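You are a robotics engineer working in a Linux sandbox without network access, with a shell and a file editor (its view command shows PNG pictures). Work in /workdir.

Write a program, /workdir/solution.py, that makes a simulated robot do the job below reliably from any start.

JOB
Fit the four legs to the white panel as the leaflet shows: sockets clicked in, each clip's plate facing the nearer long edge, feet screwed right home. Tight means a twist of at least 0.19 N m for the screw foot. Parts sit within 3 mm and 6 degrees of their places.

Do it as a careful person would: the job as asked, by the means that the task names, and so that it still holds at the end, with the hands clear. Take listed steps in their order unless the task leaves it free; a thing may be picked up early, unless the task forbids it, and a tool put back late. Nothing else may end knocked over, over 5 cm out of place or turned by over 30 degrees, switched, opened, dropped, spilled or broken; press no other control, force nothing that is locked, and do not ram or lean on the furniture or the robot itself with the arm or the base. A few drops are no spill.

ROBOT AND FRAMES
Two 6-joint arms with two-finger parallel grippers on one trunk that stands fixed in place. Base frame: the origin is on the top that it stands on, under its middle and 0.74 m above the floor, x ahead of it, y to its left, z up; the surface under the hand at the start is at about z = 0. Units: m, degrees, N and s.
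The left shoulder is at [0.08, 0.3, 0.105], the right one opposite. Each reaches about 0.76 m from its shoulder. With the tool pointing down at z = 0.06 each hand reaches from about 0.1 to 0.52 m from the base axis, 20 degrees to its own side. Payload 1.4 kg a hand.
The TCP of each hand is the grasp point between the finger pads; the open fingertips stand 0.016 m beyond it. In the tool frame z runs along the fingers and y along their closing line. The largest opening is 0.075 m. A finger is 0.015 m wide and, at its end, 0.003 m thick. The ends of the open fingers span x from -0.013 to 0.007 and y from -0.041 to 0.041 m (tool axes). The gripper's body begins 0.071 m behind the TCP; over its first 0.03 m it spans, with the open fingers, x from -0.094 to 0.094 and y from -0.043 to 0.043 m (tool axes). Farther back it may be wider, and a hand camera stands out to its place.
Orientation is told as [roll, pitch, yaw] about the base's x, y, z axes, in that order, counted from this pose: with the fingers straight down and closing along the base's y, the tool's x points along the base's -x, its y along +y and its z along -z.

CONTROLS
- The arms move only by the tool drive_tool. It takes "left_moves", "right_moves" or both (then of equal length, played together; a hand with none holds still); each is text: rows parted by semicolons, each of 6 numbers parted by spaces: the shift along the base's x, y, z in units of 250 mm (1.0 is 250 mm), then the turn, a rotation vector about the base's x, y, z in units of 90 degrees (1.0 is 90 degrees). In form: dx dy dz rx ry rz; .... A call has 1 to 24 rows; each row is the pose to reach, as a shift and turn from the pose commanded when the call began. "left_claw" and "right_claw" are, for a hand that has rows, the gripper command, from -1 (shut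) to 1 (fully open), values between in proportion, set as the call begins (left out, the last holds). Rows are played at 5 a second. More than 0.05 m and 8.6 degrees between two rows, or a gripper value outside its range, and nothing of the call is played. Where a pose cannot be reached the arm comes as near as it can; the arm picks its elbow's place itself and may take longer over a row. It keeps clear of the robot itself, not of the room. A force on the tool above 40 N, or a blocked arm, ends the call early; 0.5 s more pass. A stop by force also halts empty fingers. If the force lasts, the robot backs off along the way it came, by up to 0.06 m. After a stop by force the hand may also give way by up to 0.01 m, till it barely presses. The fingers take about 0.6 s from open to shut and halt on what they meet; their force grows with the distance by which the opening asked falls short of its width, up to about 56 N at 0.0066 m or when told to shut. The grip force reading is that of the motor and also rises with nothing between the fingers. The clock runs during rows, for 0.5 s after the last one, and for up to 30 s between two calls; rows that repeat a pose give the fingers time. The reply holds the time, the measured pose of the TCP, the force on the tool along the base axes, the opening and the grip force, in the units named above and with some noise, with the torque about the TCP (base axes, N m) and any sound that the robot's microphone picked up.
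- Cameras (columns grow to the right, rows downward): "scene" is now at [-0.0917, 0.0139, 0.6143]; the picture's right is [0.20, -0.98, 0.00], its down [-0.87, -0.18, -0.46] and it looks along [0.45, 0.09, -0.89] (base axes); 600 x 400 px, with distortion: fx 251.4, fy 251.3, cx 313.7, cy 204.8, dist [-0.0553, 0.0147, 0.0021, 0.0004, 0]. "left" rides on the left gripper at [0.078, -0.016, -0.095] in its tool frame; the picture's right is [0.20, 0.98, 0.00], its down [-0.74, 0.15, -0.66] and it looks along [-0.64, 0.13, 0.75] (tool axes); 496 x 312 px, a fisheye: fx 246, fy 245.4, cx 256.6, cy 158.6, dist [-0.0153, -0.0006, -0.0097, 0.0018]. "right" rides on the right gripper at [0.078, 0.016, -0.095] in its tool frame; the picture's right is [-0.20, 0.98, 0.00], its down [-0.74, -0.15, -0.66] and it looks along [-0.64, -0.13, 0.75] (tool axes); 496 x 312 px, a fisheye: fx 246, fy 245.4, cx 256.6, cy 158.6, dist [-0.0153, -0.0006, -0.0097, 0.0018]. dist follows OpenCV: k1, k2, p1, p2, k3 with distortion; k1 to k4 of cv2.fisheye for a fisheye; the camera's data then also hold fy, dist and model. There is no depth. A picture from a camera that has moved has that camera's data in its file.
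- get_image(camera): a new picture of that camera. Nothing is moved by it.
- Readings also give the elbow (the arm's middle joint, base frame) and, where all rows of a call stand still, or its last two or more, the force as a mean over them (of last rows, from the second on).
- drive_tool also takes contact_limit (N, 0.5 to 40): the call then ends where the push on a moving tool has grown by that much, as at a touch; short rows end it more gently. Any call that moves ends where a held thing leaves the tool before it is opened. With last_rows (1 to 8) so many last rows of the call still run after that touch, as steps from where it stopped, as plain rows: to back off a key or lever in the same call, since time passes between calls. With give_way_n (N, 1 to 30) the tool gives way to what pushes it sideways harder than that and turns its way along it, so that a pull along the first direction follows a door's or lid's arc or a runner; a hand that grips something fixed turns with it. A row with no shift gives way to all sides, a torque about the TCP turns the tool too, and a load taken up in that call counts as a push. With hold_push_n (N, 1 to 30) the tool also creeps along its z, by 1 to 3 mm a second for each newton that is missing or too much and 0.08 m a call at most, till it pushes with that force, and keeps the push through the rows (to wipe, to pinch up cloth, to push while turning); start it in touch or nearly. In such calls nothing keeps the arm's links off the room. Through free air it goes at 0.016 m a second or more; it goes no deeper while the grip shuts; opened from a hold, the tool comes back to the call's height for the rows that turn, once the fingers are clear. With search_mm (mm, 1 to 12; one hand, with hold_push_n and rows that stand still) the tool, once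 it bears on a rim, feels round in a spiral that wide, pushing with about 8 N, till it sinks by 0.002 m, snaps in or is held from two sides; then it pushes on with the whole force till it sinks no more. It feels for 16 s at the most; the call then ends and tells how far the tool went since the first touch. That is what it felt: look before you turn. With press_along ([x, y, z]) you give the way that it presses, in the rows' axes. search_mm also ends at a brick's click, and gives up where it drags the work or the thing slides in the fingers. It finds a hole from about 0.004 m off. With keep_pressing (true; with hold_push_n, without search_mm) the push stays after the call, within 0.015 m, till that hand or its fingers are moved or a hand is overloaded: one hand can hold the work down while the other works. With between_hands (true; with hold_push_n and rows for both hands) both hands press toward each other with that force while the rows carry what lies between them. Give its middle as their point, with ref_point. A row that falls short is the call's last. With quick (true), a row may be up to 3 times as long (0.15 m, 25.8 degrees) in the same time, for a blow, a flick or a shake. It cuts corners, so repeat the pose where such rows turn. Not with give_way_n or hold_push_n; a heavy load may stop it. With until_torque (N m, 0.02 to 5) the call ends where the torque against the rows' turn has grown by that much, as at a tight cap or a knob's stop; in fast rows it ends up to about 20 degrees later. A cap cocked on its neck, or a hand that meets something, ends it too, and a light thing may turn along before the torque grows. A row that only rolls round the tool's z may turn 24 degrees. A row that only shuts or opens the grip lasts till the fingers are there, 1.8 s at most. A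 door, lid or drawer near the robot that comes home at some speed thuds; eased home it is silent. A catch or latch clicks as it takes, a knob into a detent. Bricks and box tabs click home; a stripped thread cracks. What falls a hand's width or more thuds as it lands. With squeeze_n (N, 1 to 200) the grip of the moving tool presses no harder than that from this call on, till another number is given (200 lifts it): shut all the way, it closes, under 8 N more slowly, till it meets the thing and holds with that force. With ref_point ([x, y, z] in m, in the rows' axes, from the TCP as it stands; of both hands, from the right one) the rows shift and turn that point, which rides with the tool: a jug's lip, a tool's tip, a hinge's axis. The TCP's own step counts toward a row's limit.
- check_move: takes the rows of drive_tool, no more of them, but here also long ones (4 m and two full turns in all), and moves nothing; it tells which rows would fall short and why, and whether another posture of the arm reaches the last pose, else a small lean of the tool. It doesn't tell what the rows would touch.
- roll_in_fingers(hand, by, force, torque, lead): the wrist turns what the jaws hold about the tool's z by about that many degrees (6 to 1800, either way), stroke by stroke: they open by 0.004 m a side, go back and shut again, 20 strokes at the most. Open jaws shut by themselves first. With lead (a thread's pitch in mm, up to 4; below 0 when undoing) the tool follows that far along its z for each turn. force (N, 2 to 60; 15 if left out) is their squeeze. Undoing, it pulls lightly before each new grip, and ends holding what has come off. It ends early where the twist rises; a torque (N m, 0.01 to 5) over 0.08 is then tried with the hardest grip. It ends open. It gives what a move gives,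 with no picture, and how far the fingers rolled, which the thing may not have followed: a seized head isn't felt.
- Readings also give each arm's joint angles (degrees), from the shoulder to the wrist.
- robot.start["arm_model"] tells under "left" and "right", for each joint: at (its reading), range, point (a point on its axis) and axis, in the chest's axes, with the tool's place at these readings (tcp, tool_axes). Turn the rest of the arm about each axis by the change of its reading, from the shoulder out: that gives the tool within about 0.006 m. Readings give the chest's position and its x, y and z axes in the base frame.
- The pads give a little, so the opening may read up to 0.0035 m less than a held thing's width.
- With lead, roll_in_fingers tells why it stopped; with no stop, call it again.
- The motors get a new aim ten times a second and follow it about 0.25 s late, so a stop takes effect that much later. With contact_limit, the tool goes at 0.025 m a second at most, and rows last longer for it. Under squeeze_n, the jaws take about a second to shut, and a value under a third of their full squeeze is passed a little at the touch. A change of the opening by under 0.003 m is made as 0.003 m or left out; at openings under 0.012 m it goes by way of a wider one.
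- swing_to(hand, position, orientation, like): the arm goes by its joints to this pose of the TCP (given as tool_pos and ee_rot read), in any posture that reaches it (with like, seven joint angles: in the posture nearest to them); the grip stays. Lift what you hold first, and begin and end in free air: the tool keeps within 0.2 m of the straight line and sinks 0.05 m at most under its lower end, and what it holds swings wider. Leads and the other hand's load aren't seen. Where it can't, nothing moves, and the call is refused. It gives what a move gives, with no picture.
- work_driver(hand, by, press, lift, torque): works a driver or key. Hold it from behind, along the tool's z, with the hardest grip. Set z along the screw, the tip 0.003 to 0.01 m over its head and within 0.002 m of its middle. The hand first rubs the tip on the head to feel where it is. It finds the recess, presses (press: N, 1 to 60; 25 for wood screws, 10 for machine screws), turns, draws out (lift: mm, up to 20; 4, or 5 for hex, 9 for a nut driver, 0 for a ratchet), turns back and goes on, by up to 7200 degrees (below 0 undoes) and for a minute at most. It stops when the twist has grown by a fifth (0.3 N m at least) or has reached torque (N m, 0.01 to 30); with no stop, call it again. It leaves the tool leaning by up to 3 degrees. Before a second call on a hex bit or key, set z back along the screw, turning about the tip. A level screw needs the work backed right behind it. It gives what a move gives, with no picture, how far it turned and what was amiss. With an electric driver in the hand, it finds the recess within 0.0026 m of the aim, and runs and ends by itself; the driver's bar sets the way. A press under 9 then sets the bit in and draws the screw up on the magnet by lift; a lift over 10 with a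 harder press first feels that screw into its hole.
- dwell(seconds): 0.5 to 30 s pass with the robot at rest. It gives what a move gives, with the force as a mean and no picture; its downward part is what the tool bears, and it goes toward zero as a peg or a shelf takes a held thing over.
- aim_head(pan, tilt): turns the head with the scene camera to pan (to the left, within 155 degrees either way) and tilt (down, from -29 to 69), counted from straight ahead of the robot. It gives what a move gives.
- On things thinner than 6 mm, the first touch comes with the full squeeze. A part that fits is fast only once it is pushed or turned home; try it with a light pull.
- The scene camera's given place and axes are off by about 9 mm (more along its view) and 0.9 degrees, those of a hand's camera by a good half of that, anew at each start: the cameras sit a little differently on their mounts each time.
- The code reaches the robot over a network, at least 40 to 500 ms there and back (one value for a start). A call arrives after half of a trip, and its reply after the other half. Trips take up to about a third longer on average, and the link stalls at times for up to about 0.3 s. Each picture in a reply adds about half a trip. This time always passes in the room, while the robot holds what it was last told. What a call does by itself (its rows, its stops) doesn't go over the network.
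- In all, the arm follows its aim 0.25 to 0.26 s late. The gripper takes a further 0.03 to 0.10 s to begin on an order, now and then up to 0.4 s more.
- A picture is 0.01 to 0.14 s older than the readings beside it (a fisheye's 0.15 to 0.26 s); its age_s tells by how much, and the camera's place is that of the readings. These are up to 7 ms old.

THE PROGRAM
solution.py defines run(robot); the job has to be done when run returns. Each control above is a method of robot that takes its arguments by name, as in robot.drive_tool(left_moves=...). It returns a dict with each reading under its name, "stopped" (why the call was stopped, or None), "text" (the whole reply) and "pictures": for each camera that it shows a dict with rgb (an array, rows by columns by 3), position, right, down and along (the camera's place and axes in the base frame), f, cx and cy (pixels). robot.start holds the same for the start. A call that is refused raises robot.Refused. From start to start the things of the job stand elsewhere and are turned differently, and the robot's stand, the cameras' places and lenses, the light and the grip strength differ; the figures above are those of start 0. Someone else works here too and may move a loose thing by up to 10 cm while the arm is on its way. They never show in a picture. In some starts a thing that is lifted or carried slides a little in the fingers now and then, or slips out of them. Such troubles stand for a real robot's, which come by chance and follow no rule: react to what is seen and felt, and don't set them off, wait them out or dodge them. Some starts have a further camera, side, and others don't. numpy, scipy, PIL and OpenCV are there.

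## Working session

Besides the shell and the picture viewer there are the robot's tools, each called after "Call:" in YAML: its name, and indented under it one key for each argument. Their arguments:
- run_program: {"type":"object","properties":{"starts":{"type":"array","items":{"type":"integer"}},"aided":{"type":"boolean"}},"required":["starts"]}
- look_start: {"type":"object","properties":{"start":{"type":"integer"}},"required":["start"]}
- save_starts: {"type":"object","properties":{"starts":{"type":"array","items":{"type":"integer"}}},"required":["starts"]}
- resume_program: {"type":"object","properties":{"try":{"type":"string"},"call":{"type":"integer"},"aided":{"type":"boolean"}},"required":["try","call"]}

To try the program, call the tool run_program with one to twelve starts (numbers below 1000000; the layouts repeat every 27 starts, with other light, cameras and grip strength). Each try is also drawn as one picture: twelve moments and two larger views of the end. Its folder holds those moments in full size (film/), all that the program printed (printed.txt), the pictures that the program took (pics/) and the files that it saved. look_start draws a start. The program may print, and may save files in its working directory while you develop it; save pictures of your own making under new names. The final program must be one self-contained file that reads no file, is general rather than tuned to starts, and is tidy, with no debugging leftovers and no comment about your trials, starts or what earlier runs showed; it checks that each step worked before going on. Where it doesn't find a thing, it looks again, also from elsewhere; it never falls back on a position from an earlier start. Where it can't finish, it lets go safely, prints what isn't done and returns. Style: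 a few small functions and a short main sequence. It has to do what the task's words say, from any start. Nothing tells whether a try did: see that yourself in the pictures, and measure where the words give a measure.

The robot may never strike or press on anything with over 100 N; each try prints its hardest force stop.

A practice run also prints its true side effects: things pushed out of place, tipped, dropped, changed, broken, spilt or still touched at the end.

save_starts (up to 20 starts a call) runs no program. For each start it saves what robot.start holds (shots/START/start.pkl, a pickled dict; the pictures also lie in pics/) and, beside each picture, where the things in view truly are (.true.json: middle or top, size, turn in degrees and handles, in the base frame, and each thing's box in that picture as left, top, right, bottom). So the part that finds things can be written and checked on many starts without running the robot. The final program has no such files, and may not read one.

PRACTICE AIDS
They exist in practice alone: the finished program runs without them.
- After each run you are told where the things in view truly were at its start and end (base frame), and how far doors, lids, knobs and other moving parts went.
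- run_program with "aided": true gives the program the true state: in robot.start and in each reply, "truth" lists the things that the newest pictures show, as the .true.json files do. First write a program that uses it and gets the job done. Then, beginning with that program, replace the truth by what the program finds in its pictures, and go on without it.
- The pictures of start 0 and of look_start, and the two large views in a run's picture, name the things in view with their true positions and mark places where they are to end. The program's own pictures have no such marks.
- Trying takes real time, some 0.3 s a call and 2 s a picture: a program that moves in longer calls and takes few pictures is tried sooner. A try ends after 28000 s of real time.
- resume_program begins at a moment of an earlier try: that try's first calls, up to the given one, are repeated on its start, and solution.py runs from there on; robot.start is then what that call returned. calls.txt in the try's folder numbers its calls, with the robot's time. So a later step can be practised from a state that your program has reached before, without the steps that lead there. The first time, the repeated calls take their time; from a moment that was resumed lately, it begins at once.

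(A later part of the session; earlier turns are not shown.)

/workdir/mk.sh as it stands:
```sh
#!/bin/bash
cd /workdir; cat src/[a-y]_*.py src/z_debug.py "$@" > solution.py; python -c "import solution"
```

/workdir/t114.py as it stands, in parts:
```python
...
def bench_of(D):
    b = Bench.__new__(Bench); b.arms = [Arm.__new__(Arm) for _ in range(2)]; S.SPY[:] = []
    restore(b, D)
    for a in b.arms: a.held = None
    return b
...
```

```bash
cd /workdir && cat src/j_plan.py src/k_carry.py
```

```text
# ---------------------------------------------------------------- choosing what to move

KINDS = ('socket', 'tube', 'clip', 'foot')
SEAT = {'socket': -0.0125, 'tube': 0.005, 'clip': 0.0275, 'foot': 0.0865}  # a part's lower end over the panel
ENTRY = {'socket': 0.0125, 'tube': 0.0225, 'clip': 0.0725, 'foot': 0.0135}  # how far it slides to get there
CLIP_LEAD = 7  # screwing the foot home turns the clip back by about so many degrees
OVER = 0.035
PUSH = 33
RING_WIDTH = 0.008  # of the fingers, when they are to fit into a clip's ring but not through its gap
BETWEEN_ARMS = lattice([0.11, 0.13], np.arange(-0.14, 0.15, 0.02), [0])
MID_PANEL = lattice([-0.055, 0, 0.055], [-0.03, 0, 0.03], [0])


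def seat_of(bench, kind, leg):
    return bench.hole(leg) @ shift(z=SEAT[kind]) @ turn(z=CLIP_LEAD)


def seat_risks(bench, arm, kind, leg, blocks):
    force = PUSH * DOWN * (kind == 'socket')
    risk = grasp_risks(arm, kind, seat_of(bench, kind, leg), blocks, ENTRY[kind] + OVER, 0, force)
    risk[(LEANS > 50) & (kind == 'tube')] = np.inf  # the camera would not see the socket
    return risk


def eye_before(arm, tool):
    return place(backed(tool, BACK) @ arm.mount)


def pick_risks(bench, arm, part):
    """The risk of each grasp of a loose part. The camera should see it, and not from where a grasp went wrong."""
    blocks, eyes = bench.blocks(arm, part), eye_before(arm, part.pose @ grasps(part.kind))
    sight = gaps(np.linspace(np.broadcast_to(part.middle, eyes.shape), eyes, 8)[1:], blocks).min(0)
    risk = grasp_risks(arm, part.kind, part.pose, blocks) + 3 * np.clip(1 - sight / 0.015, 0, 1)
    return risk + sum(4 * np.exp(-(norm(eyes - eye) / 0.05) ** 2) for eye in bench.shunned)


def room_at(places, blocks):
    """How far places on the table lie from what stands on it, up to 7 cm."""
    return gaps(places + [0, 0, 0.2], [[x, y, 1, *rest] for x, y, _, *rest in blocks]).clip(None, 0.07)


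def spots_among(bench, kind, places, tilts=(0,)):
    """Poses, at up to three of some places, at which a part can be set down to be grasped anew."""
    spots, floor = [], places[:, 2].max(initial=0) + 0.001
    blocks = [each for each in bench.blocks(bench.arms[0]) + STANDS[:1] if each[2] > floor]
    for spot in places[np.argsort(abs(places[:, 1]) / 10 - room_at(places, blocks))]:
        if len(spots) < 3 and room_at(spot, blocks) > 0.04 and all(norm(spot - other) > 0.05 for other in spots):
            spots.append(spot)
    return [pose for tilt in tilts for spot in spots for pose in resting(kind, spot, tilt, 12)
            if room_at(apply(pose, [[0, 0, 0], [0, 0, HEIGHT[kind]]]), blocks).min() > 0.025]


def upright_spots(bench, kind):
    return spots_among(bench, kind, BETWEEN_ARMS) + spots_among(bench, kind, np.reshape(bench.vacated[kind], (-1, 3)))


def other_spots(bench, kind):
    """Lying poses, and poses on the panel, for a part that cannot be stood up at once."""
    on_panel = spots_among(bench, kind, apply(bench.panel, MID_PANEL), RESTS[kind])
    return sorted(on_panel + spots_among(bench, kind, BETWEEN_ARMS, list(RESTS[kind])[1:]), key=tilt_of)


def next_move(bench, kind):
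    """The safest way to get a part to a leg that lacks it: the arm, the part, the risks of putting it down,
    and either the leg or a spot where it has to be set down on the way. None where there is no way."""
    parts = [part for part in bench.loose if part.kind == kind]
    parts = [part for part in parts if room_at(part.middle, panel_blocks(bench.panel)) < 0][:1] or parts
    blocks = {arm: bench.blocks(arm, parts[0] if len(parts) == 1 else None) for arm in bench.arms}
    picks = [(arm, part, pick_risks(bench, arm, part)) for arm in bench.arms for part in parts]
    puts = [(arm, seat_risks(bench, arm, kind, leg, blocks[arm]), leg, None)
            for arm in bench.arms for leg in bench.lacking(kind)]
    for spots, enough in ([], 5), (upright_spots(bench, kind), 20), (other_spots(bench, kind) if parts else [], 0):
        for spot in spots:
            there = {arm: grasp_risks(arm, kind, spot, blocks[arm]) for arm in bench.arms}
            onward = 3 + min(paired(kind, there[arm], put).min() for arm, put, *_ in puts)
            puts += [(arm, there[arm] + onward, None, spot) for arm in bench.arms]
        moves = [(paired(kind, pick, put).min(), arm, part, put, *where)
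                 for arm, part, pick in picks for putting, put, *where in puts if putting is arm]
        risk, *move = min(moves, key=lambda move: move[0], default=[np.inf])
        if risk <= enough:
            break
    if risk < np.inf: DEBUG('move', kind, 'leg', move[3], 'risk', risk, move[0].side, move[1].middle, 'direct' if move[4] is None else (place(move[4]), move[4][:3, 2].round(1)))  # DEBUG
    return move if risk < np.inf else None


def best_drag(bench, clip):
    """The arm, the fingers' pose in the ring and the slide that best bring a clip to where it can be grasped."""
    in_ring = grasps('clip')[abs(LEANS - 5) <= 15].reshape(-1, 4, 4)
    tools, drags = clip.pose @ in_ring, []
    blocks = {arm: bench.blocks(arm, clip) for arm in bench.arms}
    for slide in circle(0.04, count=12):
        room = room_at(place(clip.pose) + [slide / 2, slide], blocks[bench.arms[0]] + STANDS)
        after = min(grasp_risks(arm, 'clip', shift(*slide) @ clip.pose, blocks[arm]).min() for arm in bench.arms)
        for arm in bench.arms * int(room.min() > 0.022):
            way = [tools, backed(tools, BACK), shift(*slide) @ tools, shift(*slide + [0, 0, LIFT]) @ tools]
            risk = risks(arm, way, blocks[arm], RING_WIDTH) + min(after, 15) - room.sum() / 0.005
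            drags.append((risk.min(), arm, in_ring[risk.argmin()], slide))
    risk, *drag = min(drags, key=lambda drag: drag[0], default=[np.inf])
    if risk == np.inf:
        raise Failed('a clip is out of reach')
    DEBUG('drag', risk, drag[0].side, drag[2], drag[0].readings_for(clip.pose @ drag[1]).round())
    return drag


# ---------------------------------------------------------------- picking up and putting down

def best_grasp(bench, arm, part, put, stay):
    """The tool's pose for a grasp that also suits putting the part down, and its risk; stay favours the hand's
    present turn."""
    tools = (part.pose @ grasps(part.kind)).reshape(-1, 4, 4)
    risk = paired(part.kind, pick_risks(bench, arm, part), put).ravel()
    chosen = np.argmin(risk + stay * norm(turn_between(arm.tool, tools)))
    DEBUG('  grasp lean', LEANS[chosen // len(SPINS)], 'risk', risk[chosen], arm.readings_for(tools[chosen]).round())
    return tools[chosen], risk[chosen]


@contextlib.contextmanager
def trying_grasp(bench, arm, tool):
    """A grasp at which something goes wrong is shunned from then on."""
    bench.shunned.append(eye_before(arm, tool))
    yield
    bench.shunned.pop()


def find_again(views, part, last_seen):
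    """A part's pose in close views. It is taken to lie as surveyed unless they clearly show otherwise."""
    kind, fits = part.kind, []
    pose, score = refine(views, kind, part.pose, [0.002] * 3 + loose_turns(kind, part.pose), (3, 2))
    tilt = min(RESTS[kind], key=lambda tilt: abs(tilt - tilt_of(part.pose)))
    for middle, reach in (part.middle, 0.02), (last_seen, 0.005):
        ways = ([middle[2] - RESTS[kind][tilt]], [tilt]) if kind == 'clip' else (FLOORS, RESTS[kind])
        fits.append(find_part(views, kind, middle, reach, *ways))
    pose, score = best([(pose, score + 0.07)] + fits)
    DEBUG('  look', score, TRUE(Part(kind, pose), True))
    if score < LEAST_SCORE[kind]:
        KEEP('lost', views, part)
        raise Failed('a %s is no longer where it was' % kind)
    return pose @ END_OVER_END if kind == 'tube' and pose[:3, 2] @ part.pose[:3, 2] < -0.5 else pose


def home_in(bench, arm, part, put):
    """Nears a part in stages, finding it anew at each; gives the tool's pose for the grasp, or None where the part
    lies so that the move has to be planned anew."""
    bench.park(but=arm)
    arm.grip(opening(part.kind))
    (tool, planned), surveyed, views = best_grasp(bench, arm, part, put, 0), copy.copy(part), []
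    for back in BACK, 0.04, 0.03:
        with trying_grasp(bench, arm, tool):
            bench.travel(arm, arm.readings_for(backed(tool, back)))
            views.append(arm.look())
            rule_out(bench.parts(but=part), views[-1:])
            part.pose = find_again(views, surveyed, part.middle)
        tool, risk = best_grasp(bench, arm, part, put, 0.05 * len(views))
        if risk > planned + 10:
            return None
    KEEP('pick', views, part)
    return tool


def holds(arm, kind):
    return abs(arm.width - GRIP_WIDTH[kind]) < 0.004


def squared(pose):
    """A part's pose in the tool's frame, once the pads have brought its axis midway between them."""
    pose = turn(*np.degrees(np.cross(pose[:3, 2], pose[:3, 2] * [1, 0, 1]))) @ pose
    return shift(y=-pose[1, 3]) @ pose


def close_on(bench, arm, kind, tool):
    """Slides the open fingers round a part and shuts them. A rack that they meet is remembered."""
    if not (arm.slide_to(backed(tool, 0.03)) and arm.slide_to(tool, 0.01)):
        x, y, z = min(apply(arm.tool, finger_balls(arm.width)[:, :3]), key=lambda point: point[2])
        if abs(z - RACK_TOP) < 0.007:
            bench.fixed.append(block(x, y, RACK_TOP, radius=0.008))
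        DEBUG('  met', x, y, z, arm.force)
        raise Failed('the fingers met something at a %s' % kind)
    arm.settle(tool, 0.001)
    before = MM(place(arm.tool) - place(tool))  # DEBUG
    arm.grip(0, 25 if kind == 'clip' else 200)
    DEBUG('  shut', before, MM(place(arm.tool) - place(tool)), MM(arm.width))
    if not holds(arm, kind):
        raise Failed('the fingers missed a %s' % kind)


def pick(bench, arm, part, tool):
    with trying_grasp(bench, arm, tool):
        close_on(bench, arm, part.kind, tool)
    bench.loose.remove(part)
    if tilt_of(part.pose) < 4:
        bench.vacated[part.kind].append(place(part.pose))
    arm.held = Part(part.kind, squared(inv(arm.tool) @ part.pose), part.pose)
    arm.slide_to(shift(z=LIFT) @ arm.tool, 0.016)
    look_at_load(arm)


def find_load(view, tool, held):
    """The pose of a held part, which may have slid or swung between the pads."""
    kind, steps = held.kind, np.linspace(-0.008, 0.008, 17)
    slides, guesses = lattice(steps, [0], steps) @ tool[:3, :3].T, []
    for swing in range(-9, 10, 3):
        pose = tool @ shift(z=0.008) @ turn(y=swing) @ shift(z=-0.008) @ held.pose
        scores = contrast([view], kind, pose, slides, 1) - 0.02 * (norm(slides) / 0.005) ** 2 - 0.01 * (swing / 5) ** 2
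        guesses.append((scores.max(), shift(*slides[scores.argmax()]) @ pose))
    poses = [tool @ held.pose] + [pose for _, pose in sorted(guesses, key=lambda guess: -guess[0])[:3]]
    freedom = [0.002] * 3 + [2, 2, 2 * (kind == 'clip')]
    kept, *moved = (refine([view], kind, pose, freedom, (2, 2, 1.5)) for pose in poses)
    DEBUG('  fits', kept[1], best(moved)[1])
    return (best(moved) if best(moved)[1] > kept[1] + 0.06 else kept)[0]


def look_at_load(arm):
    """Finds how the held part sits in the fingers; gives the view with that part ruled out."""
    kind = arm.held.kind
    view = arm.look(whole=kind == 'clip')
    if not holds(arm, kind):
        raise Failed('a %s slipped from the fingers' % kind)
    view.mingled = [kind]
    pose = find_load(view, arm.tool, arm.held)
    DEBUG('  load', MM(place(inv(view.tool) @ pose) - place(arm.held.pose)), turn_between(arm.held.pose, inv(view.tool) @ pose).round(1), MM(arm.width), TRUE(Part(kind, pose), True))
    KEEP('load', [view], Part(kind, view.tool @ arm.held.pose))
    arm.held.pose = inv(arm.tool) @ pose
    arm.hide_in(view)
    Part(kind, pose).hide_in(view)
    return view


def carry_over(bench, arm, targets, height, force=NO_FORCE):
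    """Carries the held part to a height over the handiest of some poses; gives that pose, spun as suits the arm."""
    kind = arm.held.kind
    poses = np.concatenate([target @ turn(z=SPINS[:1] if kind == 'clip' else SPINS) for target in targets])
    tools = poses @ inv(arm.held.pose)
    risk = risks(arm, [tools, shift(z=height) @ tools], bench.blocks(arm), opening(kind), force, slack=2)
    goal = arm.readings_for(shift(z=height) @ tools[risk.argmin()])
    DEBUG('  carry risk', risk.min(), goal.round())
    if risk.min() == np.inf:
        raise Failed('a %s cannot be put down as it is held' % kind)
    bench.travel(arm, goal)
    return poses[risk.argmin()]


def let_go(arm, lift):
    """Opens the fingers and lifts the hand; gives the part as it was left."""
    arm.push(0)
    part = Part(arm.held.kind, arm.tool @ arm.held.pose)
    arm.grip(opening(part.kind))
    arm.held, tool = None, arm.tool
    arm.slide_to(shift(z=0.012) @ tool, 0.007)
    arm.slide_to(shift(z=lift) @ tool, 0.02)
    return part


def set_down(bench, arm, spots):
    spot = carry_over(bench, arm, spots, LIFT)
    look_at_load(arm)
    tool = spot @ inv(arm.held.pose)
    if arm.slide_to(shift(z=0.008) @ tool):
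        arm.slide_to(shift(z=-0.004) @ tool, 0.003)
    DEBUG('  down', MM(place(arm.tool) - place(tool)), arm.force)
    if place(arm.tool)[2] - place(tool)[2] > 0.012:
        bench.fixed.append(block(*place(spot)[:2], RACK_TOP, radius=0.008))
        raise Failed('a %s cannot be set down' % arm.held.kind)
    bench.loose.append(let_go(arm, LIFT))


def drag_free(bench, clip):
    """Draws a clip that lies too near something away from it, with the fingertips in its ring."""
    arm, in_ring, slide = best_drag(bench, clip)
    bench.park(but=arm)
    arm.grip(RING_WIDTH)
    bench.travel(arm, arm.readings_for(backed(clip.pose @ in_ring, BACK)))
    tool = find_again([arm.look()], clip, clip.middle) @ in_ring
    if arm.slide_to(backed(tool, 0.03)) and arm.slide_to(tool, 0.006) and not arm.slide_to(shift(*slide) @ tool, 0.008):
        bench.fixed.append(block(*(place(arm.tool) + slide)[:2], RACK_TOP, radius=0.008))
    DEBUG('  dragged', MM(place(arm.tool) - place(tool)), arm.force)
    arm.slide_to(shift(*-slide / 8 + [0, 0, LIFT]) @ arm.tool)
```

```bash
cd /workdir && cat src/m_screw.py src/y_main.py src/g_grasp.py
```

```text
# ---------------------------------------------------------------- screwing a foot home

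HOME = 0.0775  # the lower end of a foot that is home, over the panel
THREAD = 1150  # degrees that run a foot down, with some to spare
TIGHT = 0.19 + 0.03  # as the wrist feels it, with its own friction
WAYS = 0, -30, 30, -60, 60, -90, 90  # to wedge a tube, counted from the clip's plate


class Twister:
    """A hand at a leg's foot. The tube stands loose in its socket, and only friction keeps it from turning along:
    pressing down is enough to run the foot in, and for the last twist the tube is also tipped and wedged over, best
    toward the clip's plate. Tipped away from the plate, it takes the clip along."""

    def __init__(self, bench, leg):
        self.hole, self.parts = bench.hole(leg), bench.legs[leg]
        self.angle = self.give = self.tilt = self.way = self.wedge = 0
        self.arm, self.half, self.wedging_way, self.grasp, self.above = self.choose_grasp(bench)

    def choose_grasp(self, bench):
        """The arm, half of its stroke, the way to wedge the tube, the grasp and the pose from which it is reached."""
        def risks_over(half, tilt=0, way=0, lift=0, force=NO_FORCE):
            force = (self.hole @ turn(z=way))[:3, :3] @ force
            risk = grasp_risks(arm, 'foot', self.foot(0, tilt, way), blocks, lift, 0, force)
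            return [ndimage.maximum_filter1d(risk, 2 * k + 1, mode='wrap') for k in half]

        entry = np.searchsorted(LEANS, np.maximum(LEANS, 15))  # an upright hand cannot rise far near the shoulder
        choices = []
        for arm in bench.arms:
            blocks = bench.blocks(arm, self.parts['foot'])
            always = np.maximum(risks_over([0], lift=0.035)[0][entry], *risks_over([2], 6, 180, force=10 * DOWN))
            turning = risks_over(range(7), force=18 * DOWN)
            for way in WAYS:
                wedging, = risks_over([2], 6, way, force=[9.5, 0, -36])
                for half in 3, 4, 5, 6:
                    risk = np.max([always, wedging, turning[half]], 0) + 24 / half + abs(way) / 30
                    choices.append((risk.min(), arm, 10 * half, way, *np.unravel_index(risk.argmin(), risk.shape)))
        risk, arm, half, way, lean, spin = min(choices, key=lambda choice: choice[0])
        if risk == np.inf:
            raise Failed('a foot cannot be turned')
        DEBUG('screw', 'risk', risk - 240 / half, arm.side, 'half', half, 'way', way, 'lean', LEANS[lean], arm.readings_for(self.foot(0) @ grasps('foot')[lean, spin]).round())
        above = shift(z=0.035) @ self.foot(0) @ grasps('foot')[entry[lean], spin]
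        return arm, half, way, grasps('foot')[lean, spin], above

    def foot(self, angles, tilt=0, way=0):
        """The foot's pose, with the tube tipped over its lower edge some way round from the nearer long edge."""
        edge = turn(z=way) @ shift(0.016, 0, SEAT['tube'])
        return self.hole @ edge @ turn(y=tilt) @ inv(edge) @ shift(z=HOME - 0.0015) @ turn(z=angles)

    def go(self, end, push=0, step=0.04):
        """Turns the hand about the leg, pressing on the foot."""
        feet = self.foot(np.linspace(self.angle, end, 2 + int(abs(end - self.angle) / 10))[1:], self.tilt, self.way)
        joints, caps, self.angle = self.arm.readings_for(feet @ self.grasp), place(feet @ shift(z=0.031)), end
        push = min(push, 1 / strain(self.arm.lead(joints, caps, DOWN)).max())
        force, moment = [[self.wedge, 0, -push], [0, 0.02 * self.wedge, 0]] @ (self.hole @ turn(z=self.way))[:3, :3].T
        if not self.arm.follow(joints + self.give + self.arm.lead(joints, caps, force, moment), step):
            raise Failed('the hand was stopped while it turned a foot')

    def twist(self):
        """The twist that the hand feels about the foot."""
        cap = place(self.arm.tool @ inv(self.grasp) @ shift(z=0.031))
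        return (self.arm.torque + np.cross(place(self.arm.tool) - cap, self.arm.force))[2]

    def take(self, angle, push):
        """Grips the foot with the hand turned by an angle, and presses on it."""
        self.go(angle)
        self.arm.settle(self.foot(angle) @ self.grasp, 0.0015, 2)
        self.arm.grip(0)
        if not holds(self.arm, 'foot'):
            raise Failed('the fingers missed a foot')
        self.go(angle, push, 0.015)

    def tip(self, push, tilt, way, wedge=0):
        self.give = self.arm.joints - self.arm.readings_for(self.foot(self.angle) @ self.grasp)
        self.tilt, self.way, self.wedge = tilt, way, wedge
        self.go(self.angle, push, 0.005)

    def release(self):
        """Lets go; a leg that was tipped is first pressed straight into the panel again."""
        if self.tilt:
            self.tilt = self.wedge = 0
            self.go(self.angle, PUSH, 0.01)
            DEBUG('   pressed', self.arm.force)
        self.give = 0
        self.go(self.angle, 2, 0.015)
        self.arm.grip(opening('foot'))

    def run_down(self):
        """One stroke; gives the degrees that the foot went."""
        self.take(self.half, 18)
        self.go(-self.half, 18)
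        DEBUG('   stroke', self.twist(), self.arm.force, MM(place(self.arm.tool) - place(self.foot(self.angle) @ self.grasp)))
        self.release()
        return 2 * self.half - 7

    def tighten(self):
        """One stroke against the thread's end, in long steps, as the tube would creep along with short ones.
        Gives the twist that the foot stood."""
        push, twists = PUSH, []
        self.take(22, 26)
        before = LEG(self, True)  # DEBUG
        self.tip(push, 6, self.wedging_way, 9.5)
        for angle in 20, 17, 4, -9, -22:
            push = np.clip(push + 0.6 * (PUSH - norm(self.arm.force)), 25, 42)
            self.go(angle, push)
            twists.append(self.twist())
        DEBUG('   tighten', before[-3:], push, (self.arm.aim - self.arm.joints).round(1), np.mean(twists[-3:]), np.round(twists, 2), self.arm.force, MM(place(self.arm.tool) - place(self.foot(self.angle, 6, self.way) @ self.grasp)), LEG(self, True))
        self.release()
        return np.mean(twists[-3:])

    def find_clip(self):
        """Looks from both sides how far the clip's plate faces askew."""
        views = []
        for angle in sorted([-self.half, self.half], key=lambda angle: abs(angle - self.angle)):
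            self.go(angle)
            views.append(self.arm.look())
        pose, score = find_fitted(views, self.parts, 'clip', [0.0015] * 3 + [1, 1, 6], turn(z=range(-24, 13, 6)))
        if score < 0.36:
            pose, score = find_fitted(views, self.parts, 'clip', [0.0015] * 3 + [1, 1, 6], turn(z=range(-177, 180, 6)))
        DEBUG('  clip', score, yaw_of(inv(self.hole) @ pose), MM(place(pose) - place(self.parts['clip'].pose)), LEG(self))
        KEEP('clip', views, Part('clip', pose))
        if score < 0.25:
            raise Failed('a clip is not to be seen on its leg')
        return yaw_of(inv(self.hole) @ pose)

    def straighten_clip(self):
        """Turns the clip toward the edge, tipping the tube farther while it does not follow; gives what is left."""
        askew, tilt = self.find_clip(), 5.5
        for _ in range(8):
            if abs(askew) < 2.5:
                break
            before, start = askew, np.clip(askew / 2, -20, 20)
            self.take(start, 8.5)
            self.tip(10, tilt, askew + 180)
            self.go(-start, 10)
            DEBUG('   turn', start, tilt, self.twist(), self.arm.force, LEG(self, True))
            self.release()
            askew = self.find_clip()
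            tilt = min(tilt + 0.4 * ((before - askew) / start < 0.8), 7.1)
        return askew


def screw_home(bench, leg):
    """Runs a foot down, tightens it, and turns the clip to face the edge."""
    hand = Twister(bench, leg)
    arm = hand.arm
    bench.park(but=arm)
    arm.grip(opening('foot'))
    bench.travel(arm, arm.readings_for(hand.above))
    if not arm.slide_to(hand.foot(0) @ hand.grasp):
        raise Failed('the fingers met something at a foot')
    twists = []
    while bench.thread_left[leg] is not None:
        if len(twists) == 6:
            raise Failed('a foot does not come tight')
        while bench.thread_left[leg] > 0:
            bench.thread_left[leg] -= hand.run_down()
        twists.append(hand.tighten())
        bench.thread_left[leg] = None if sum(twist > TIGHT for twist in twists) == 2 else 200 * (twists[-1] < 0.1)
    hand.parts['foot'].pose = hand.hole @ shift(z=HOME)
    askew = hand.straighten_clip()
    hand.go(0)
    arm.slide_to(hand.above)
    if abs(askew) > 4.5:
        raise Failed('a clip stays askew')
    bench.finished.append(leg)


# ---------------------------------------------------------------- the job

TRIES = 9


def free_hands(bench):
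    """After a mishap: lifts the hands, and sets down what they hold."""
    for arm in bench.arms:
        if arm.held and holds(arm, arm.held.kind):
            arm.push(0)
            kind, ends = arm.held.kind, held_end(arm) - apply(bench.panel, HOLES)
            on_leg = norm(ends[:, :2]).min() < 0.03
            arm.slide_to(shift(z=max(SEAT[kind] + ENTRY[kind] + OVER - ends[0, 2], 0) if on_leg else 0.01) @ arm.tool)
            set_down(bench, arm, upright_spots(bench, kind) + [arm.held.origin])
        elif abs(arm.aim - mirrored(arm, PARKED)).max() > 1:
            arm.follow([arm.joints], 0.01)
            arm.grip(min(arm.width + 0.018, OPEN) if arm.width < 0.048 else OPEN)
            arm.held = None
            arm.slide_to(shift(z=0.03) @ arm.tool)


def attempt(bench, step, *what):
    """Does a step; where it goes wrong, the table is looked over and it is begun anew."""
    for tries in range(TRIES):
        try:
            if tries or bench.fixed is UNSEEN:
                free_hands(bench)
                bench.survey()
                CHECK(bench)
            return step(bench, *what)
        except (Failed, bench.robot.Refused) as trouble:
            DEBUG('FAILED', trouble)
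            if tries == TRIES - 1:
                raise
            print('Looking again, as %s.' % trouble)


def build_legs(bench):
    for kind in KINDS:
        while bench.lacking(kind):
            attempt(bench, add_part, kind)
            CHECK(bench)
            for leg, parts in enumerate(bench.legs):
                if 'foot' in parts and leg not in bench.finished:
                    attempt(bench, screw_home, leg)
                    CHECK(bench)


def give_up(bench, trouble):
    print('Not finished: %s.' % trouble)
    for leg, parts in enumerate(bench.legs):
        if leg not in bench.finished:
            lacking = [kind for kind in KINDS if kind not in parts] + ['screwing home']
            print('Leg %d lacks: %s.' % (leg + 1, ', '.join(lacking)))
    with contextlib.suppress(Failed, bench.robot.Refused):
        free_hands(bench)
    with contextlib.suppress(Failed, bench.robot.Refused):
        for arm in bench.arms:
            if arm.held:  # there was no good place for it, so it is lowered onto what lies beneath
                arm.slide_to(shift(z=-held_end(arm)[2]) @ arm.tool, 0.005)
                let_go(arm, LIFT)
        bench.park()


def run(robot):
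    robot = Spy(robot)  # DEBUG
    bench = Bench(robot)
    try:
        bench.calibrate()
        build_legs(bench)
        bench.park()
        print('All four legs are fitted.')
    except (Failed, robot.Refused) as trouble:
        give_up(bench, trouble)


# ---------------------------------------------------------------- choosing a grasp

GRIP_WIDTH = {'socket': 0.039, 'tube': 0.032, 'clip': 0.041, 'foot': 0.051}
TIP_HEIGHT = {'socket': 0.023, 'tube': 0.075, 'clip': 0.006, 'foot': 0.028}  # of the fingertips on the part
DEEPER = {'socket': 0.008, 'tube': 0.004, 'clip': 0.003, 'foot': 0.003}  # past its axis, when taken from the side
LEANS = np.arange(-175, 181, 5)
LEAN_RANGE = {'socket': (-70, 110), 'tube': (-180, 180), 'clip': (-95, 95), 'foot': (-180, 180)}
SPINS = np.arange(0, 360, 10)
LIFT = 0.045
BACK = 0.05
BEHIND_POLE = -105  # the left arm's swing from which the camera's pole is in its way
NO_FORCE, DOWN = np.array([[0, 0, 0], [0, 0, -1]])


class Part:
    def __init__(self, kind, pose, origin=None):
        self.kind, self.pose, self.origin = kind, pose, origin

    @property
    def middle(self):
        return place(self.pose @ shift(z=HEIGHT[self.kind] / 2))

    def blocks(self):
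        lean, lying = np.hypot(*self.pose[:2, 2]), tilt_of(self.pose) > 40
        plate = block(*place(self.pose @ shift(0.028, 0, 0.018)), 0.002, 0.022, yaw=yaw_of(self.pose))
        return [block(*place(self.pose @ shift(z=z)) + [0, 0, lean * radius], radius=radius)
                for (_, low), (radius, high), *_ in PROFILES[self.kind]
                for z in np.linspace(high, low, 1 + lying * (1 + int(high / 0.03)))] + [plate] * (self.kind == 'clip')

    def balls(self):
        ends = apply(self.pose, [[0, 0, min(0.016, HEIGHT[self.kind] / 2)], [0, 0, HEIGHT[self.kind] - 0.012]])
        return balls(*ends, {'clip': 0.034, 'tube': 0.018}.get(self.kind, 0.028), 5)

    def hide_in(self, view, lowest=0):
        for piece in PROFILES[self.kind]:
            view.hide(apply(self.pose, np.vstack([circle(radius, max(z, lowest)) for radius, z in piece])))
        if self.kind == 'clip':
            view.hide(apply(self.pose, box([0.026, 0.03], [-0.022, 0.022], [0, 0.018])))


@functools.lru_cache()
def grasps(kind):
    """Poses of the tool in a part's frame, by lean and by spin about its axis."""
    leans, tube = LEANS[:, None], kind == 'tube'
    deeper = np.where(abs(leans) > 65, DEEPER[kind], 0.01 * tube)
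    height = np.where(abs(leans) > 90, 0.01, 0.085) if tube else TIP_HEIGHT[kind] + deeper  # a tube: at its nearer end
    on_axis = shift(-0.002 + 0.004 * (leans < 0), 0, deeper - 0.015)
    return turn(z=SPINS) @ shift(z=height) @ turn(y=-leans) @ FINGERS_DOWN @ on_axis


def opening(kind):
    return min(GRIP_WIDTH[kind] + 0.018, OPEN)


def backed(tool, by):
    return tool @ shift(z=-by)


def risks(arm, tools, blocks, width, force=NO_FORCE, slack=0):
    """How awkward it is to pass through each list of tool poses, and push at the first; inf where it cannot be done.
    Slack takes so many degrees and millimetres off the margins."""
    joints = arm.readings_for(np.stack(tools))
    able = joint_room(joints).min(0) > 3 - slack
    risk = np.full(able.shape, np.inf)
    if able.any():
        joints = joints[:, able]
        pressing = joints[0] + arm.lead(joints[0], place(tools[0][able]), force)
        room = np.minimum(joint_room(joints).min(0), joint_room(pressing) + 2)
        free = np.minimum(clearance(arm, joints, blocks, width).min(0), self_gap(arm, pressing, width - 0.018))
        awkward = (joints[0, :, 4] / 50) ** 2 + (joints[0, :, 5] / 100) ** 2 + (np.ptp(joints, axis=0).max(1) / 40) ** 4
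        awkward += 2 * (gravity_load(joints[0])[:, 1] < 0.5) + (norm(pressing - joints[0]) / 20) ** 2
        awkward += ((strain(pressing - joints[0]) - 1).clip(0) / 0.13) ** 2
        awkward += 8 * np.exp(-free / 0.004) + 4 * np.exp(-room / 5) + 3 * (arm.sign * joints[0, :, 0] < BEHIND_POLE)
        risk[able] = np.where((free > -0.001 * (1 + slack)) & (room > 3 - slack), awkward, np.inf)
    return risk


def grasp_risks(arm, kind, pose, blocks, lift=LIFT, back=BACK, force=NO_FORCE):
    """The risk of each grasp of a part at a pose, with the ways straight up and straight back from there."""
    tools, leans = pose @ grasps(kind), LEANS[:, None]
    aside = abs((SPINS + 90) % 180 - 90) * (kind == 'clip')  # the fingers must miss both a clip's plate and its gap
    usable = (aside <= 20) & (leans == leans.clip(*LEAN_RANGE[kind])) & (tilt_of(tools) > 112)
    risk, tools = np.full(usable.shape, np.inf), tools[usable]
    way = [tools, shift(z=lift / 2) @ tools, shift(z=lift) @ tools] + [backed(tools, back / k) for k in (1, 2) if back]
    lowest = apply(tools, finger_balls(opening(kind))[:, :3])[..., 2].min(-1)
    dip = min(RACK_TOP, place(pose @ shift(z=TIP_HEIGHT[kind]))[2]) - lowest  # a low finger may meet a rack
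    risk[usable] = risks(arm, way, blocks, opening(kind), force) + (dip.clip(0) / 0.006) ** 2
    return risk + (aside / 25) ** 2 + ((leans.clip(-60, 90) - 15) / 35) ** 2


def paired(kind, pick, put):
    """The risks of picking a part up and putting it down; a round part may be put down at any spin."""
    return pick + (put if kind == 'clip' else put.min(1, keepdims=True))
```

```bash
cd /workdir && ./mk.sh && sed -i 's/^    for a in b.arms: a.held = None$/    for a in b.arms: a.held = None\n    if len(b.fixed) == 2: b.fixed = S.UNSEEN/' t114.py && cat t113.py && ls runs/068_*/survey_*.pkl && time OMP_NUM_THREADS=1 timeout 560 python t114.py 'runs/068_*/survey_1[0-9][0-9].pkl'
```

```text
from rb import *
def sview(d):
    v = View(d['lens'], d['pose']); v.tool = d['tool']; v.width = d['width']
    for b in hand_blocks(v.width): v.hide(apply(v.tool, b))
    return v
def last_survey(d): return pickle.load(open(sorted(glob.glob(d + '/survey_*.pkl'), key=lambda f: int(f.split('_')[-1][:-4]))[-1], 'rb'))
def crop(v, c, half, s):
    u = v.project(np.array([c]))[0]; M = np.array([[s, 0, s * (half - u[0])], [0, s, s * (half - u[1])]])
    im = cv2.warpAffine(v.lens['rgb'], M, (2 * half * s, 2 * half * s), flags=cv2.INTER_CUBIC)
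    return np.uint8(255 * (im / 255.) ** 0.7), lambda p: p * s + M[:, 2]
if __name__ == '__main__':
    ims = []
    for d in sorted(glob.glob('/workdir/runs/071_*')):
        D = last_survey(d); V = None
        for t in D['truth']:
            if eval(sys.argv[1]):
                V = V or [sview(x) for x in D['views']]; c = np.array(t['centre'])
                ok = [v for v in V if v.shows(v.project(circle(0.03) + c)).mean() > 0.9]
                ok = sorted(ok, key=lambda v: norm(place(v.pose) - c))[:6]
                ims += [crop(v, c, 55, 2)[0] for v in ok] + [np.zeros((220, 220, 3), np.uint8)] * (6 - len(ok))
    tools.save('g', tools.grid(ims[:36], 6))
runs/068_start441/survey_160.pkl
runs/068_start442/survey_1425.pkl
runs/068_start442/survey_158.pkl
runs/068_start442/survey_1709.pkl
runs/068_start442/survey_1805.pkl
runs/068_start442/survey_1902.pkl
runs/068_start442/survey_1998.pkl
runs/068_start442/survey_2098.pkl
runs/068_start442/survey_2182.pkl
runs/068_start442/survey_2278.pkl
runs/068_start442/survey_2371.pkl
runs/068_start443/survey_158.pkl
runs/068_start443/survey_1631.pkl
runs/068_start444/survey_154.pkl
runs/068_start445/survey_157.pkl
runs/068_start446/survey_158.pkl
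runs/068_start447/survey_157.pkl
runs/068_start448/survey_158.pkl
runs/068_start449/survey_158.pkl
runs/068_start450/survey_155.pkl
runs/068_start450/survey_359.pkl
runs/068_start451/survey_157.pkl
runs/068_start451/survey_1866.pkl
runs/068_start452/survey_158.pkl
runs/068_start452/survey_1584.pkl
068_start441/survey_160 46s first 16 min 0.62; n 16/16 min 0.62 lead 0.14
068_start442/survey_158 50s first 16 min 0.69; n 16/16 min 0.69 lead 0.04
068_start443/survey_158 46s first 16 min 0.61; n 16/16 min 0.61 lead 0.07
068_start444/survey_154 55s first 16 min 0.55; n 16/16 min 0.55 lead 0.03
068_start445/survey_157 55s first 16 min 0.66; n 16/16 min 0.66 lead 0.10
068_start446/survey_158 70s first 16 min 0.46; n 16/16 min 0.46 lead 0.12
068_start447/survey_157 46s first 16 min 0.67; n 16/16 min 0.67 lead 0.05
068_start448/survey_158 46s first 16 min 0.63; n 16/16 min 0.63 lead 0.02
068_start449/survey_158 46s first 16 min 0.59; n 16/16 min 0.59 lead 0.08
068_start450/survey_155 56s first 16 min 0.69; n 16/16 min 0.69 lead 0.08
068_start451/survey_157 57s first 16 min 0.60; n 16/16 min 0.60 lead 0.18
068_start452/survey_158 52s first 16 min 0.59; n 16/16 min 0.59 lead 0.03
real	5m33.322s
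user	10m15.158s
sys	0m9.183s
```

```bash
cd /workdir && ls old | tail -20; ls runs/068_start441 | head -60; cat src/z_debug.py; diff <(cat old/src_068/g_grasp.py) src/g_grasp.py
```

```text
an1.py
bot0.py
cal1.py
cal2.py
cal3.py
cal4.py
exp1.py
exp2.py
exp3.py
geo1.py
kin0.py
lib0.py
solution.py
solution_068_final.py
tip1.py
tools.py
cal.pkl
calls.txt
film
film.png
log.txt
pics
printed.txt
shot_1017_fitted2.pkl
shot_1139_clip.pkl
shot_1155_pick.pkl
shot_1171_load.pkl
shot_1174_load.pkl
shot_1198_fitted1.pkl
shot_1333_clip.pkl
shot_1350_pick.pkl
shot_1361_load.pkl
shot_1364_load.pkl
shot_1388_fitted0.pkl
shot_1509_clip.pkl
shot_1526_pick.pkl
shot_1536_load.pkl
shot_1539_load.pkl
shot_1564_pick.pkl
shot_1577_load.pkl
shot_1580_load.pkl
shot_1603_fitted3.pkl
shot_1726_clip.pkl
shot_172_pick.pkl
shot_1742_clip.pkl
shot_183_load.pkl
shot_186_load.pkl
shot_209_fitted3.pkl
shot_220_pick.pkl
shot_230_load.pkl
shot_233_load.pkl
shot_257_fitted2.pkl
shot_268_pick.pkl
shot_278_load.pkl
shot_281_load.pkl
shot_305_fitted1.pkl
shot_316_pick.pkl
shot_329_load.pkl
shot_333_load.pkl
shot_358_fitted0.pkl
shot_369_pick.pkl
shot_386_load.pkl
shot_389_load.pkl
shot_416_fitted2.pkl
shot_427_pick.pkl
shot_439_load.pkl
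shot_442_load.pkl
shot_468_fitted1.pkl
shot_479_pick.pkl
shot_493_load.pkl
shot_496_load.pkl
shot_521_fitted3.pkl
shot_532_pick.pkl
shot_542_load.pkl
shot_545_load.pkl
shot_572_fitted0.pkl
import pickle, time
np.set_printoptions(precision=4, suppress=True, linewidth=200)
_LOG = []; SPY = []
KIND = {'leg socket': 'socket', 'leg tube': 'tube', 'plinth clip': 'clip', 'screw foot': 'foot'}
def DEBUG(*a, sep=' '):
    if not _LOG: _LOG.append(open('log.txt', 'w'))
    _LOG[0].write(('%d ' % SPY[0].calls if SPY else '') + sep.join(('%.4g' % x if isinstance(x, (float, np.floating)) else str(x)) for x in a) + '\n'); _LOG[0].flush()
def DUMP(name, thing):
    pickle.dump(thing, open(name + '.pkl', 'wb'))
def slim(v): return dict(v.__dict__, rgb=None, free=None)
class Spy:
    """counts calls and keeps the newest truth"""
    def __init__(s, robot): s.r = robot; s.start = robot.start; s.Refused = robot.Refused; s.truth = []; s.last = []; s.calls = 0; s.pics = 0; s.note(robot.start); SPY[:] = [s]
    def note(s, r):
        for t in r.get('truth') or []:
            s.truth = [u for u in s.truth if not (u['name'] == t['name'] and norm(np.subtract(u['centre'], t['centre'])) < 0.03)] + [t]
        s.last = r.get('truth') or s.last
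    def __getattr__(s, k):
        def f(**a):
            if s.calls > 3600: raise RuntimeError('too many calls')
            s.calls += 1; r = getattr(s.r, k)(**a); s.note(r)
            heard = [l for l in r['text'].split('\n') if l.startswith('heard')]
            heard += [l[:150] for l in r['text'].split('\n') if 'out of reach' in l]
            if r['stopped'] or heard: DEBUG('!!', k, r['stopped'] or '', *heard)
            return r
        return f
_TR = []
def TRACE(arm, rows):
    if not _TR: _TR.append(open('trace.txt', 'w'))
    _TR[0].write(' '.join('%.4f' % v for v in [SPY[0].calls, arm.sign, rows, bool(arm.reply['stopped']), arm.width, *arm.aim, *arm.joints, *arm.force, *arm.torque, *place(arm.tool)]) + '\n'); _TR[0].flush()
def MM(x): return np.round(np.asarray(x) * 1000, 1)
def TRUE(part, newest=False):
    c = place(part.pose @ shift(0.0065 * (part.kind == 'clip'), 0, HEIGHT[part.kind] / 2)); tilt = np.degrees(np.arccos(min(1, part.pose[2, 2])))
    out = '%s tilt %.0f' % (c.round(3), tilt) + (' yaw %.1f' % yaw_of(part.pose) if part.kind == 'clip' else '')
    ts = [t for t in (SPY[0].last if newest else SPY[0].truth) if t['name'] in KIND and (not newest or KIND[t['name']] == part.kind)] if SPY else []
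    if not ts: return out
    t = min(ts, key=lambda t: norm(t['centre'] - c) + 0.03 * (KIND[t['name']] != part.kind))
    return out + ' | %s off %s tilt %d yaw %d' % (KIND[t['name']] if KIND[t['name']] != part.kind else 'ok', MM(c - t['centre']).round().astype(int), t['tilt'], (t['yaw'] + (90 if part.kind == 'clip' else 180)) % 360 - 180 + (0 if part.kind != 'clip' else 0) if part.kind != 'clip' else (t['yaw'] + 90) % 360 - 180)
def state_of(bench):
    return dict({k: v for k, v in bench.__dict__.items() if k not in ('robot', 'arms', 'loose', 'legs')}, loose=[(p.kind, p.pose) for p in bench.loose], legs=[{k: p.pose for k, p in leg.items()} for leg in bench.legs],
                arms=[{k: v for k, v in a.__dict__.items() if k not in ('robot', 'reply', 'held')} for a in bench.arms], calls=SPY[0].calls if SPY else 0)
def SURVEYED(bench, views): DUMP('survey_%d' % SPY[0].calls, dict(state_of(bench), views=[slim(v) for v in views], truth=SPY[0].truth))
def CHECK(bench):
    bench.arms[0].drive([bench.arms[0].aim]); DEBUG('CHECKPOINT'); DUMP('state_%d' % SPY[0].calls, state_of(bench))
SHOTS = []
def KEEP(tag, views, part):
    SHOTS.append(dict(tag=tag, call=SPY[0].calls, views=[slim(v) for v in views], kind=part.kind, pose=part.pose, truth=SPY[0].last)); DUMP('shot_%d_%s' % (SPY[0].calls, tag), SHOTS.pop())
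def restore(bench, st):
    bench.__dict__.update({k: v for k, v in st.items() if k not in ('arms', 'loose', 'legs', 'calls', 'views', 'truth')})
    bench.loose = [Part(*p) for p in st['loose']]; bench.legs = [{k: Part(k, p) for k, p in leg.items()} for leg in st['legs']]
    for a, d in zip(bench.arms, st['arms']): a.__dict__.update(d)
    if SPY: SPY[0].calls = st['calls']
    return bench
def LEG(hand, snap=False):
    if snap and SPY[0].last: SPY[0].get_image(camera=hand.arm.side)
    out = {}
    for t in SPY[0].last:
        if t['name'] in KIND and norm((t['centre'] - place(hand.hole))[:2]) < 0.03: out[KIND[t['name']]] = t
    s = ' '.join('%s %.0f/%d' % (k[0], (t['yaw'] + 270 * (k == 'clip') - yaw_of(hand.hole) * (k == 'clip') + 180) % 360 - 180, t['tilt']) for k, t in sorted(out.items()))
    if 'foot' in out and 'tube' in out: s += ' z %.3f rel %d' % (out['foot']['centre'][2], (out['foot']['yaw'] - out['tube']['yaw']) % 360)
    return s
0a1,95
> # ---------------------------------------------------------------- choosing a grasp
> 
> GRIP_WIDTH = {'socket': 0.039, 'tube': 0.032, 'clip': 0.041, 'foot': 0.051}
> TIP_HEIGHT = {'socket': 0.023, 'tube': 0.075, 'clip': 0.006, 'foot': 0.028}  # of the fingertips on the part
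> DEEPER = {'socket': 0.008, 'tube': 0.004, 'clip': 0.003, 'foot': 0.003}  # past its axis, when taken from the side
> LEANS = np.arange(-175, 181, 5)
> LEAN_RANGE = {'socket': (-70, 110), 'tube': (-180, 180), 'clip': (-95, 95), 'foot': (-180, 180)}
> SPINS = np.arange(0, 360, 10)
> LIFT = 0.045
> BACK = 0.05
> BEHIND_POLE = -105  # the left arm's swing from which the camera's pole is in its way
> NO_FORCE, DOWN = np.array([[0, 0, 0], [0, 0, -1]])
> 
> 
> class Part:
>     def __init__(self, kind, pose, origin=None):
>         self.kind, self.pose, self.origin = kind, pose, origin
> 
>     @property
>     def middle(self):
>         return place(self.pose @ shift(z=HEIGHT[self.kind] / 2))
> 
>     def blocks(self):
>         lean, lying = np.hypot(*self.pose[:2, 2]), tilt_of(self.pose) > 40
>         plate = block(*place(self.pose @ shift(0.028, 0, 0.018)), 0.002, 0.022, yaw=yaw_of(self.pose))
>         return [block(*place(self.pose @ shift(z=z)) + [0, 0, lean * radius], radius=radius)
>                 for (_, low), (radius, high), *_ in PROFILES[self.kind]
>                 for z in np.linspace(high, low, 1 + lying * (1 + int(high / 0.03)))] + [plate] * (self.kind == 'clip')
> 
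>     def balls(self):
>         ends = apply(self.pose, [[0, 0, min(0.016, HEIGHT[self.kind] / 2)], [0, 0, HEIGHT[self.kind] - 0.012]])
>         return balls(*ends, {'clip': 0.034, 'tube': 0.018}.get(self.kind, 0.028), 5)
> 
>     def hide_in(self, view, lowest=0):
>         for piece in PROFILES[self.kind]:
>             view.hide(apply(self.pose, np.vstack([circle(radius, max(z, lowest)) for radius, z in piece])))
>         if self.kind == 'clip':
>             view.hide(apply(self.pose, box([0.026, 0.03], [-0.022, 0.022], [0, 0.018])))
> 
> 
> @functools.lru_cache()
> def grasps(kind):
>     """Poses of the tool in a part's frame, by lean and by spin about its axis."""
>     leans, tube = LEANS[:, None], kind == 'tube'
>     deeper = np.where(abs(leans) > 65, DEEPER[kind], 0.01 * tube)
>     height = np.where(abs(leans) > 90, 0.01, 0.085) if tube else TIP_HEIGHT[kind] + deeper  # a tube: at its nearer end
>     on_axis = shift(-0.002 + 0.004 * (leans < 0), 0, deeper - 0.015)
>     return turn(z=SPINS) @ shift(z=height) @ turn(y=-leans) @ FINGERS_DOWN @ on_axis
> 
> 
> def opening(kind):
>     return min(GRIP_WIDTH[kind] + 0.018, OPEN)
> 
> 
> def backed(tool, by):
>     return tool @ shift(z=-by)
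> 
> 
> def risks(arm, tools, blocks, width, force=NO_FORCE, slack=0):
>     """How awkward it is to pass through each list of tool poses, and push at the first; inf where it cannot be done.
>     Slack takes so many degrees and millimetres off the margins."""
>     joints = arm.readings_for(np.stack(tools))
>     able = joint_room(joints).min(0) > 3 - slack
>     risk = np.full(able.shape, np.inf)
>     if able.any():
>         joints = joints[:, able]
>         pressing = joints[0] + arm.lead(joints[0], place(tools[0][able]), force)
>         room = np.minimum(joint_room(joints).min(0), joint_room(pressing) + 2)
>         free = np.minimum(clearance(arm, joints, blocks, width).min(0), self_gap(arm, pressing, width - 0.018))
>         awkward = (joints[0, :, 4] / 50) ** 2 + (joints[0, :, 5] / 100) ** 2 + (np.ptp(joints, axis=0).max(1) / 40) ** 4
>         awkward += 2 * (gravity_load(joints[0])[:, 1] < 0.5) + (norm(pressing - joints[0]) / 20) ** 2
>         awkward += ((strain(pressing - joints[0]) - 1).clip(0) / 0.13) ** 2
>         awkward += 8 * np.exp(-free / 0.004) + 4 * np.exp(-room / 5) + 3 * (arm.sign * joints[0, :, 0] < BEHIND_POLE)
>         risk[able] = np.where((free > -0.001 * (1 + slack)) & (room > 3 - slack), awkward, np.inf)
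>     return risk
> 
> 
> def grasp_risks(arm, kind, pose, blocks, lift=LIFT, back=BACK, force=NO_FORCE):
>     """The risk of each grasp of a part at a pose, with the ways straight up and straight back from there."""
>     tools, leans = pose @ grasps(kind), LEANS[:, None]
>     aside = abs((SPINS + 90) % 180 - 90) * (kind == 'clip')  # the fingers must miss both a clip's plate and its gap
>     usable = (aside <= 20) & (leans == leans.clip(*LEAN_RANGE[kind])) & (tilt_of(tools) > 112)
>     risk, tools = np.full(usable.shape, np.inf), tools[usable]
>     way = [tools, shift(z=lift / 2) @ tools, shift(z=lift) @ tools] + [backed(tools, back / k) for k in (1, 2) if back]
>     lowest = apply(tools, finger_balls(opening(kind))[:, :3])[..., 2].min(-1)
>     dip = min(RACK_TOP, place(pose @ shift(z=TIP_HEIGHT[kind]))[2]) - lowest  # a low finger may meet a rack
>     risk[usable] = risks(arm, way, blocks, opening(kind), force) + (dip.clip(0) / 0.006) ** 2
>     return risk + (aside / 25) ** 2 + ((leans.clip(-60, 90) - 15) / 35) ** 2
> 
> 
> def paired(kind, pick, put):
>     """The risks of picking a part up and putting it down; a round part may be put down at any spin."""
>     return pick + (put if kind == 'clip' else put.min(1, keepdims=True))
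> 
> cat: old/src_068/g_grasp.py: No such file or directory
```

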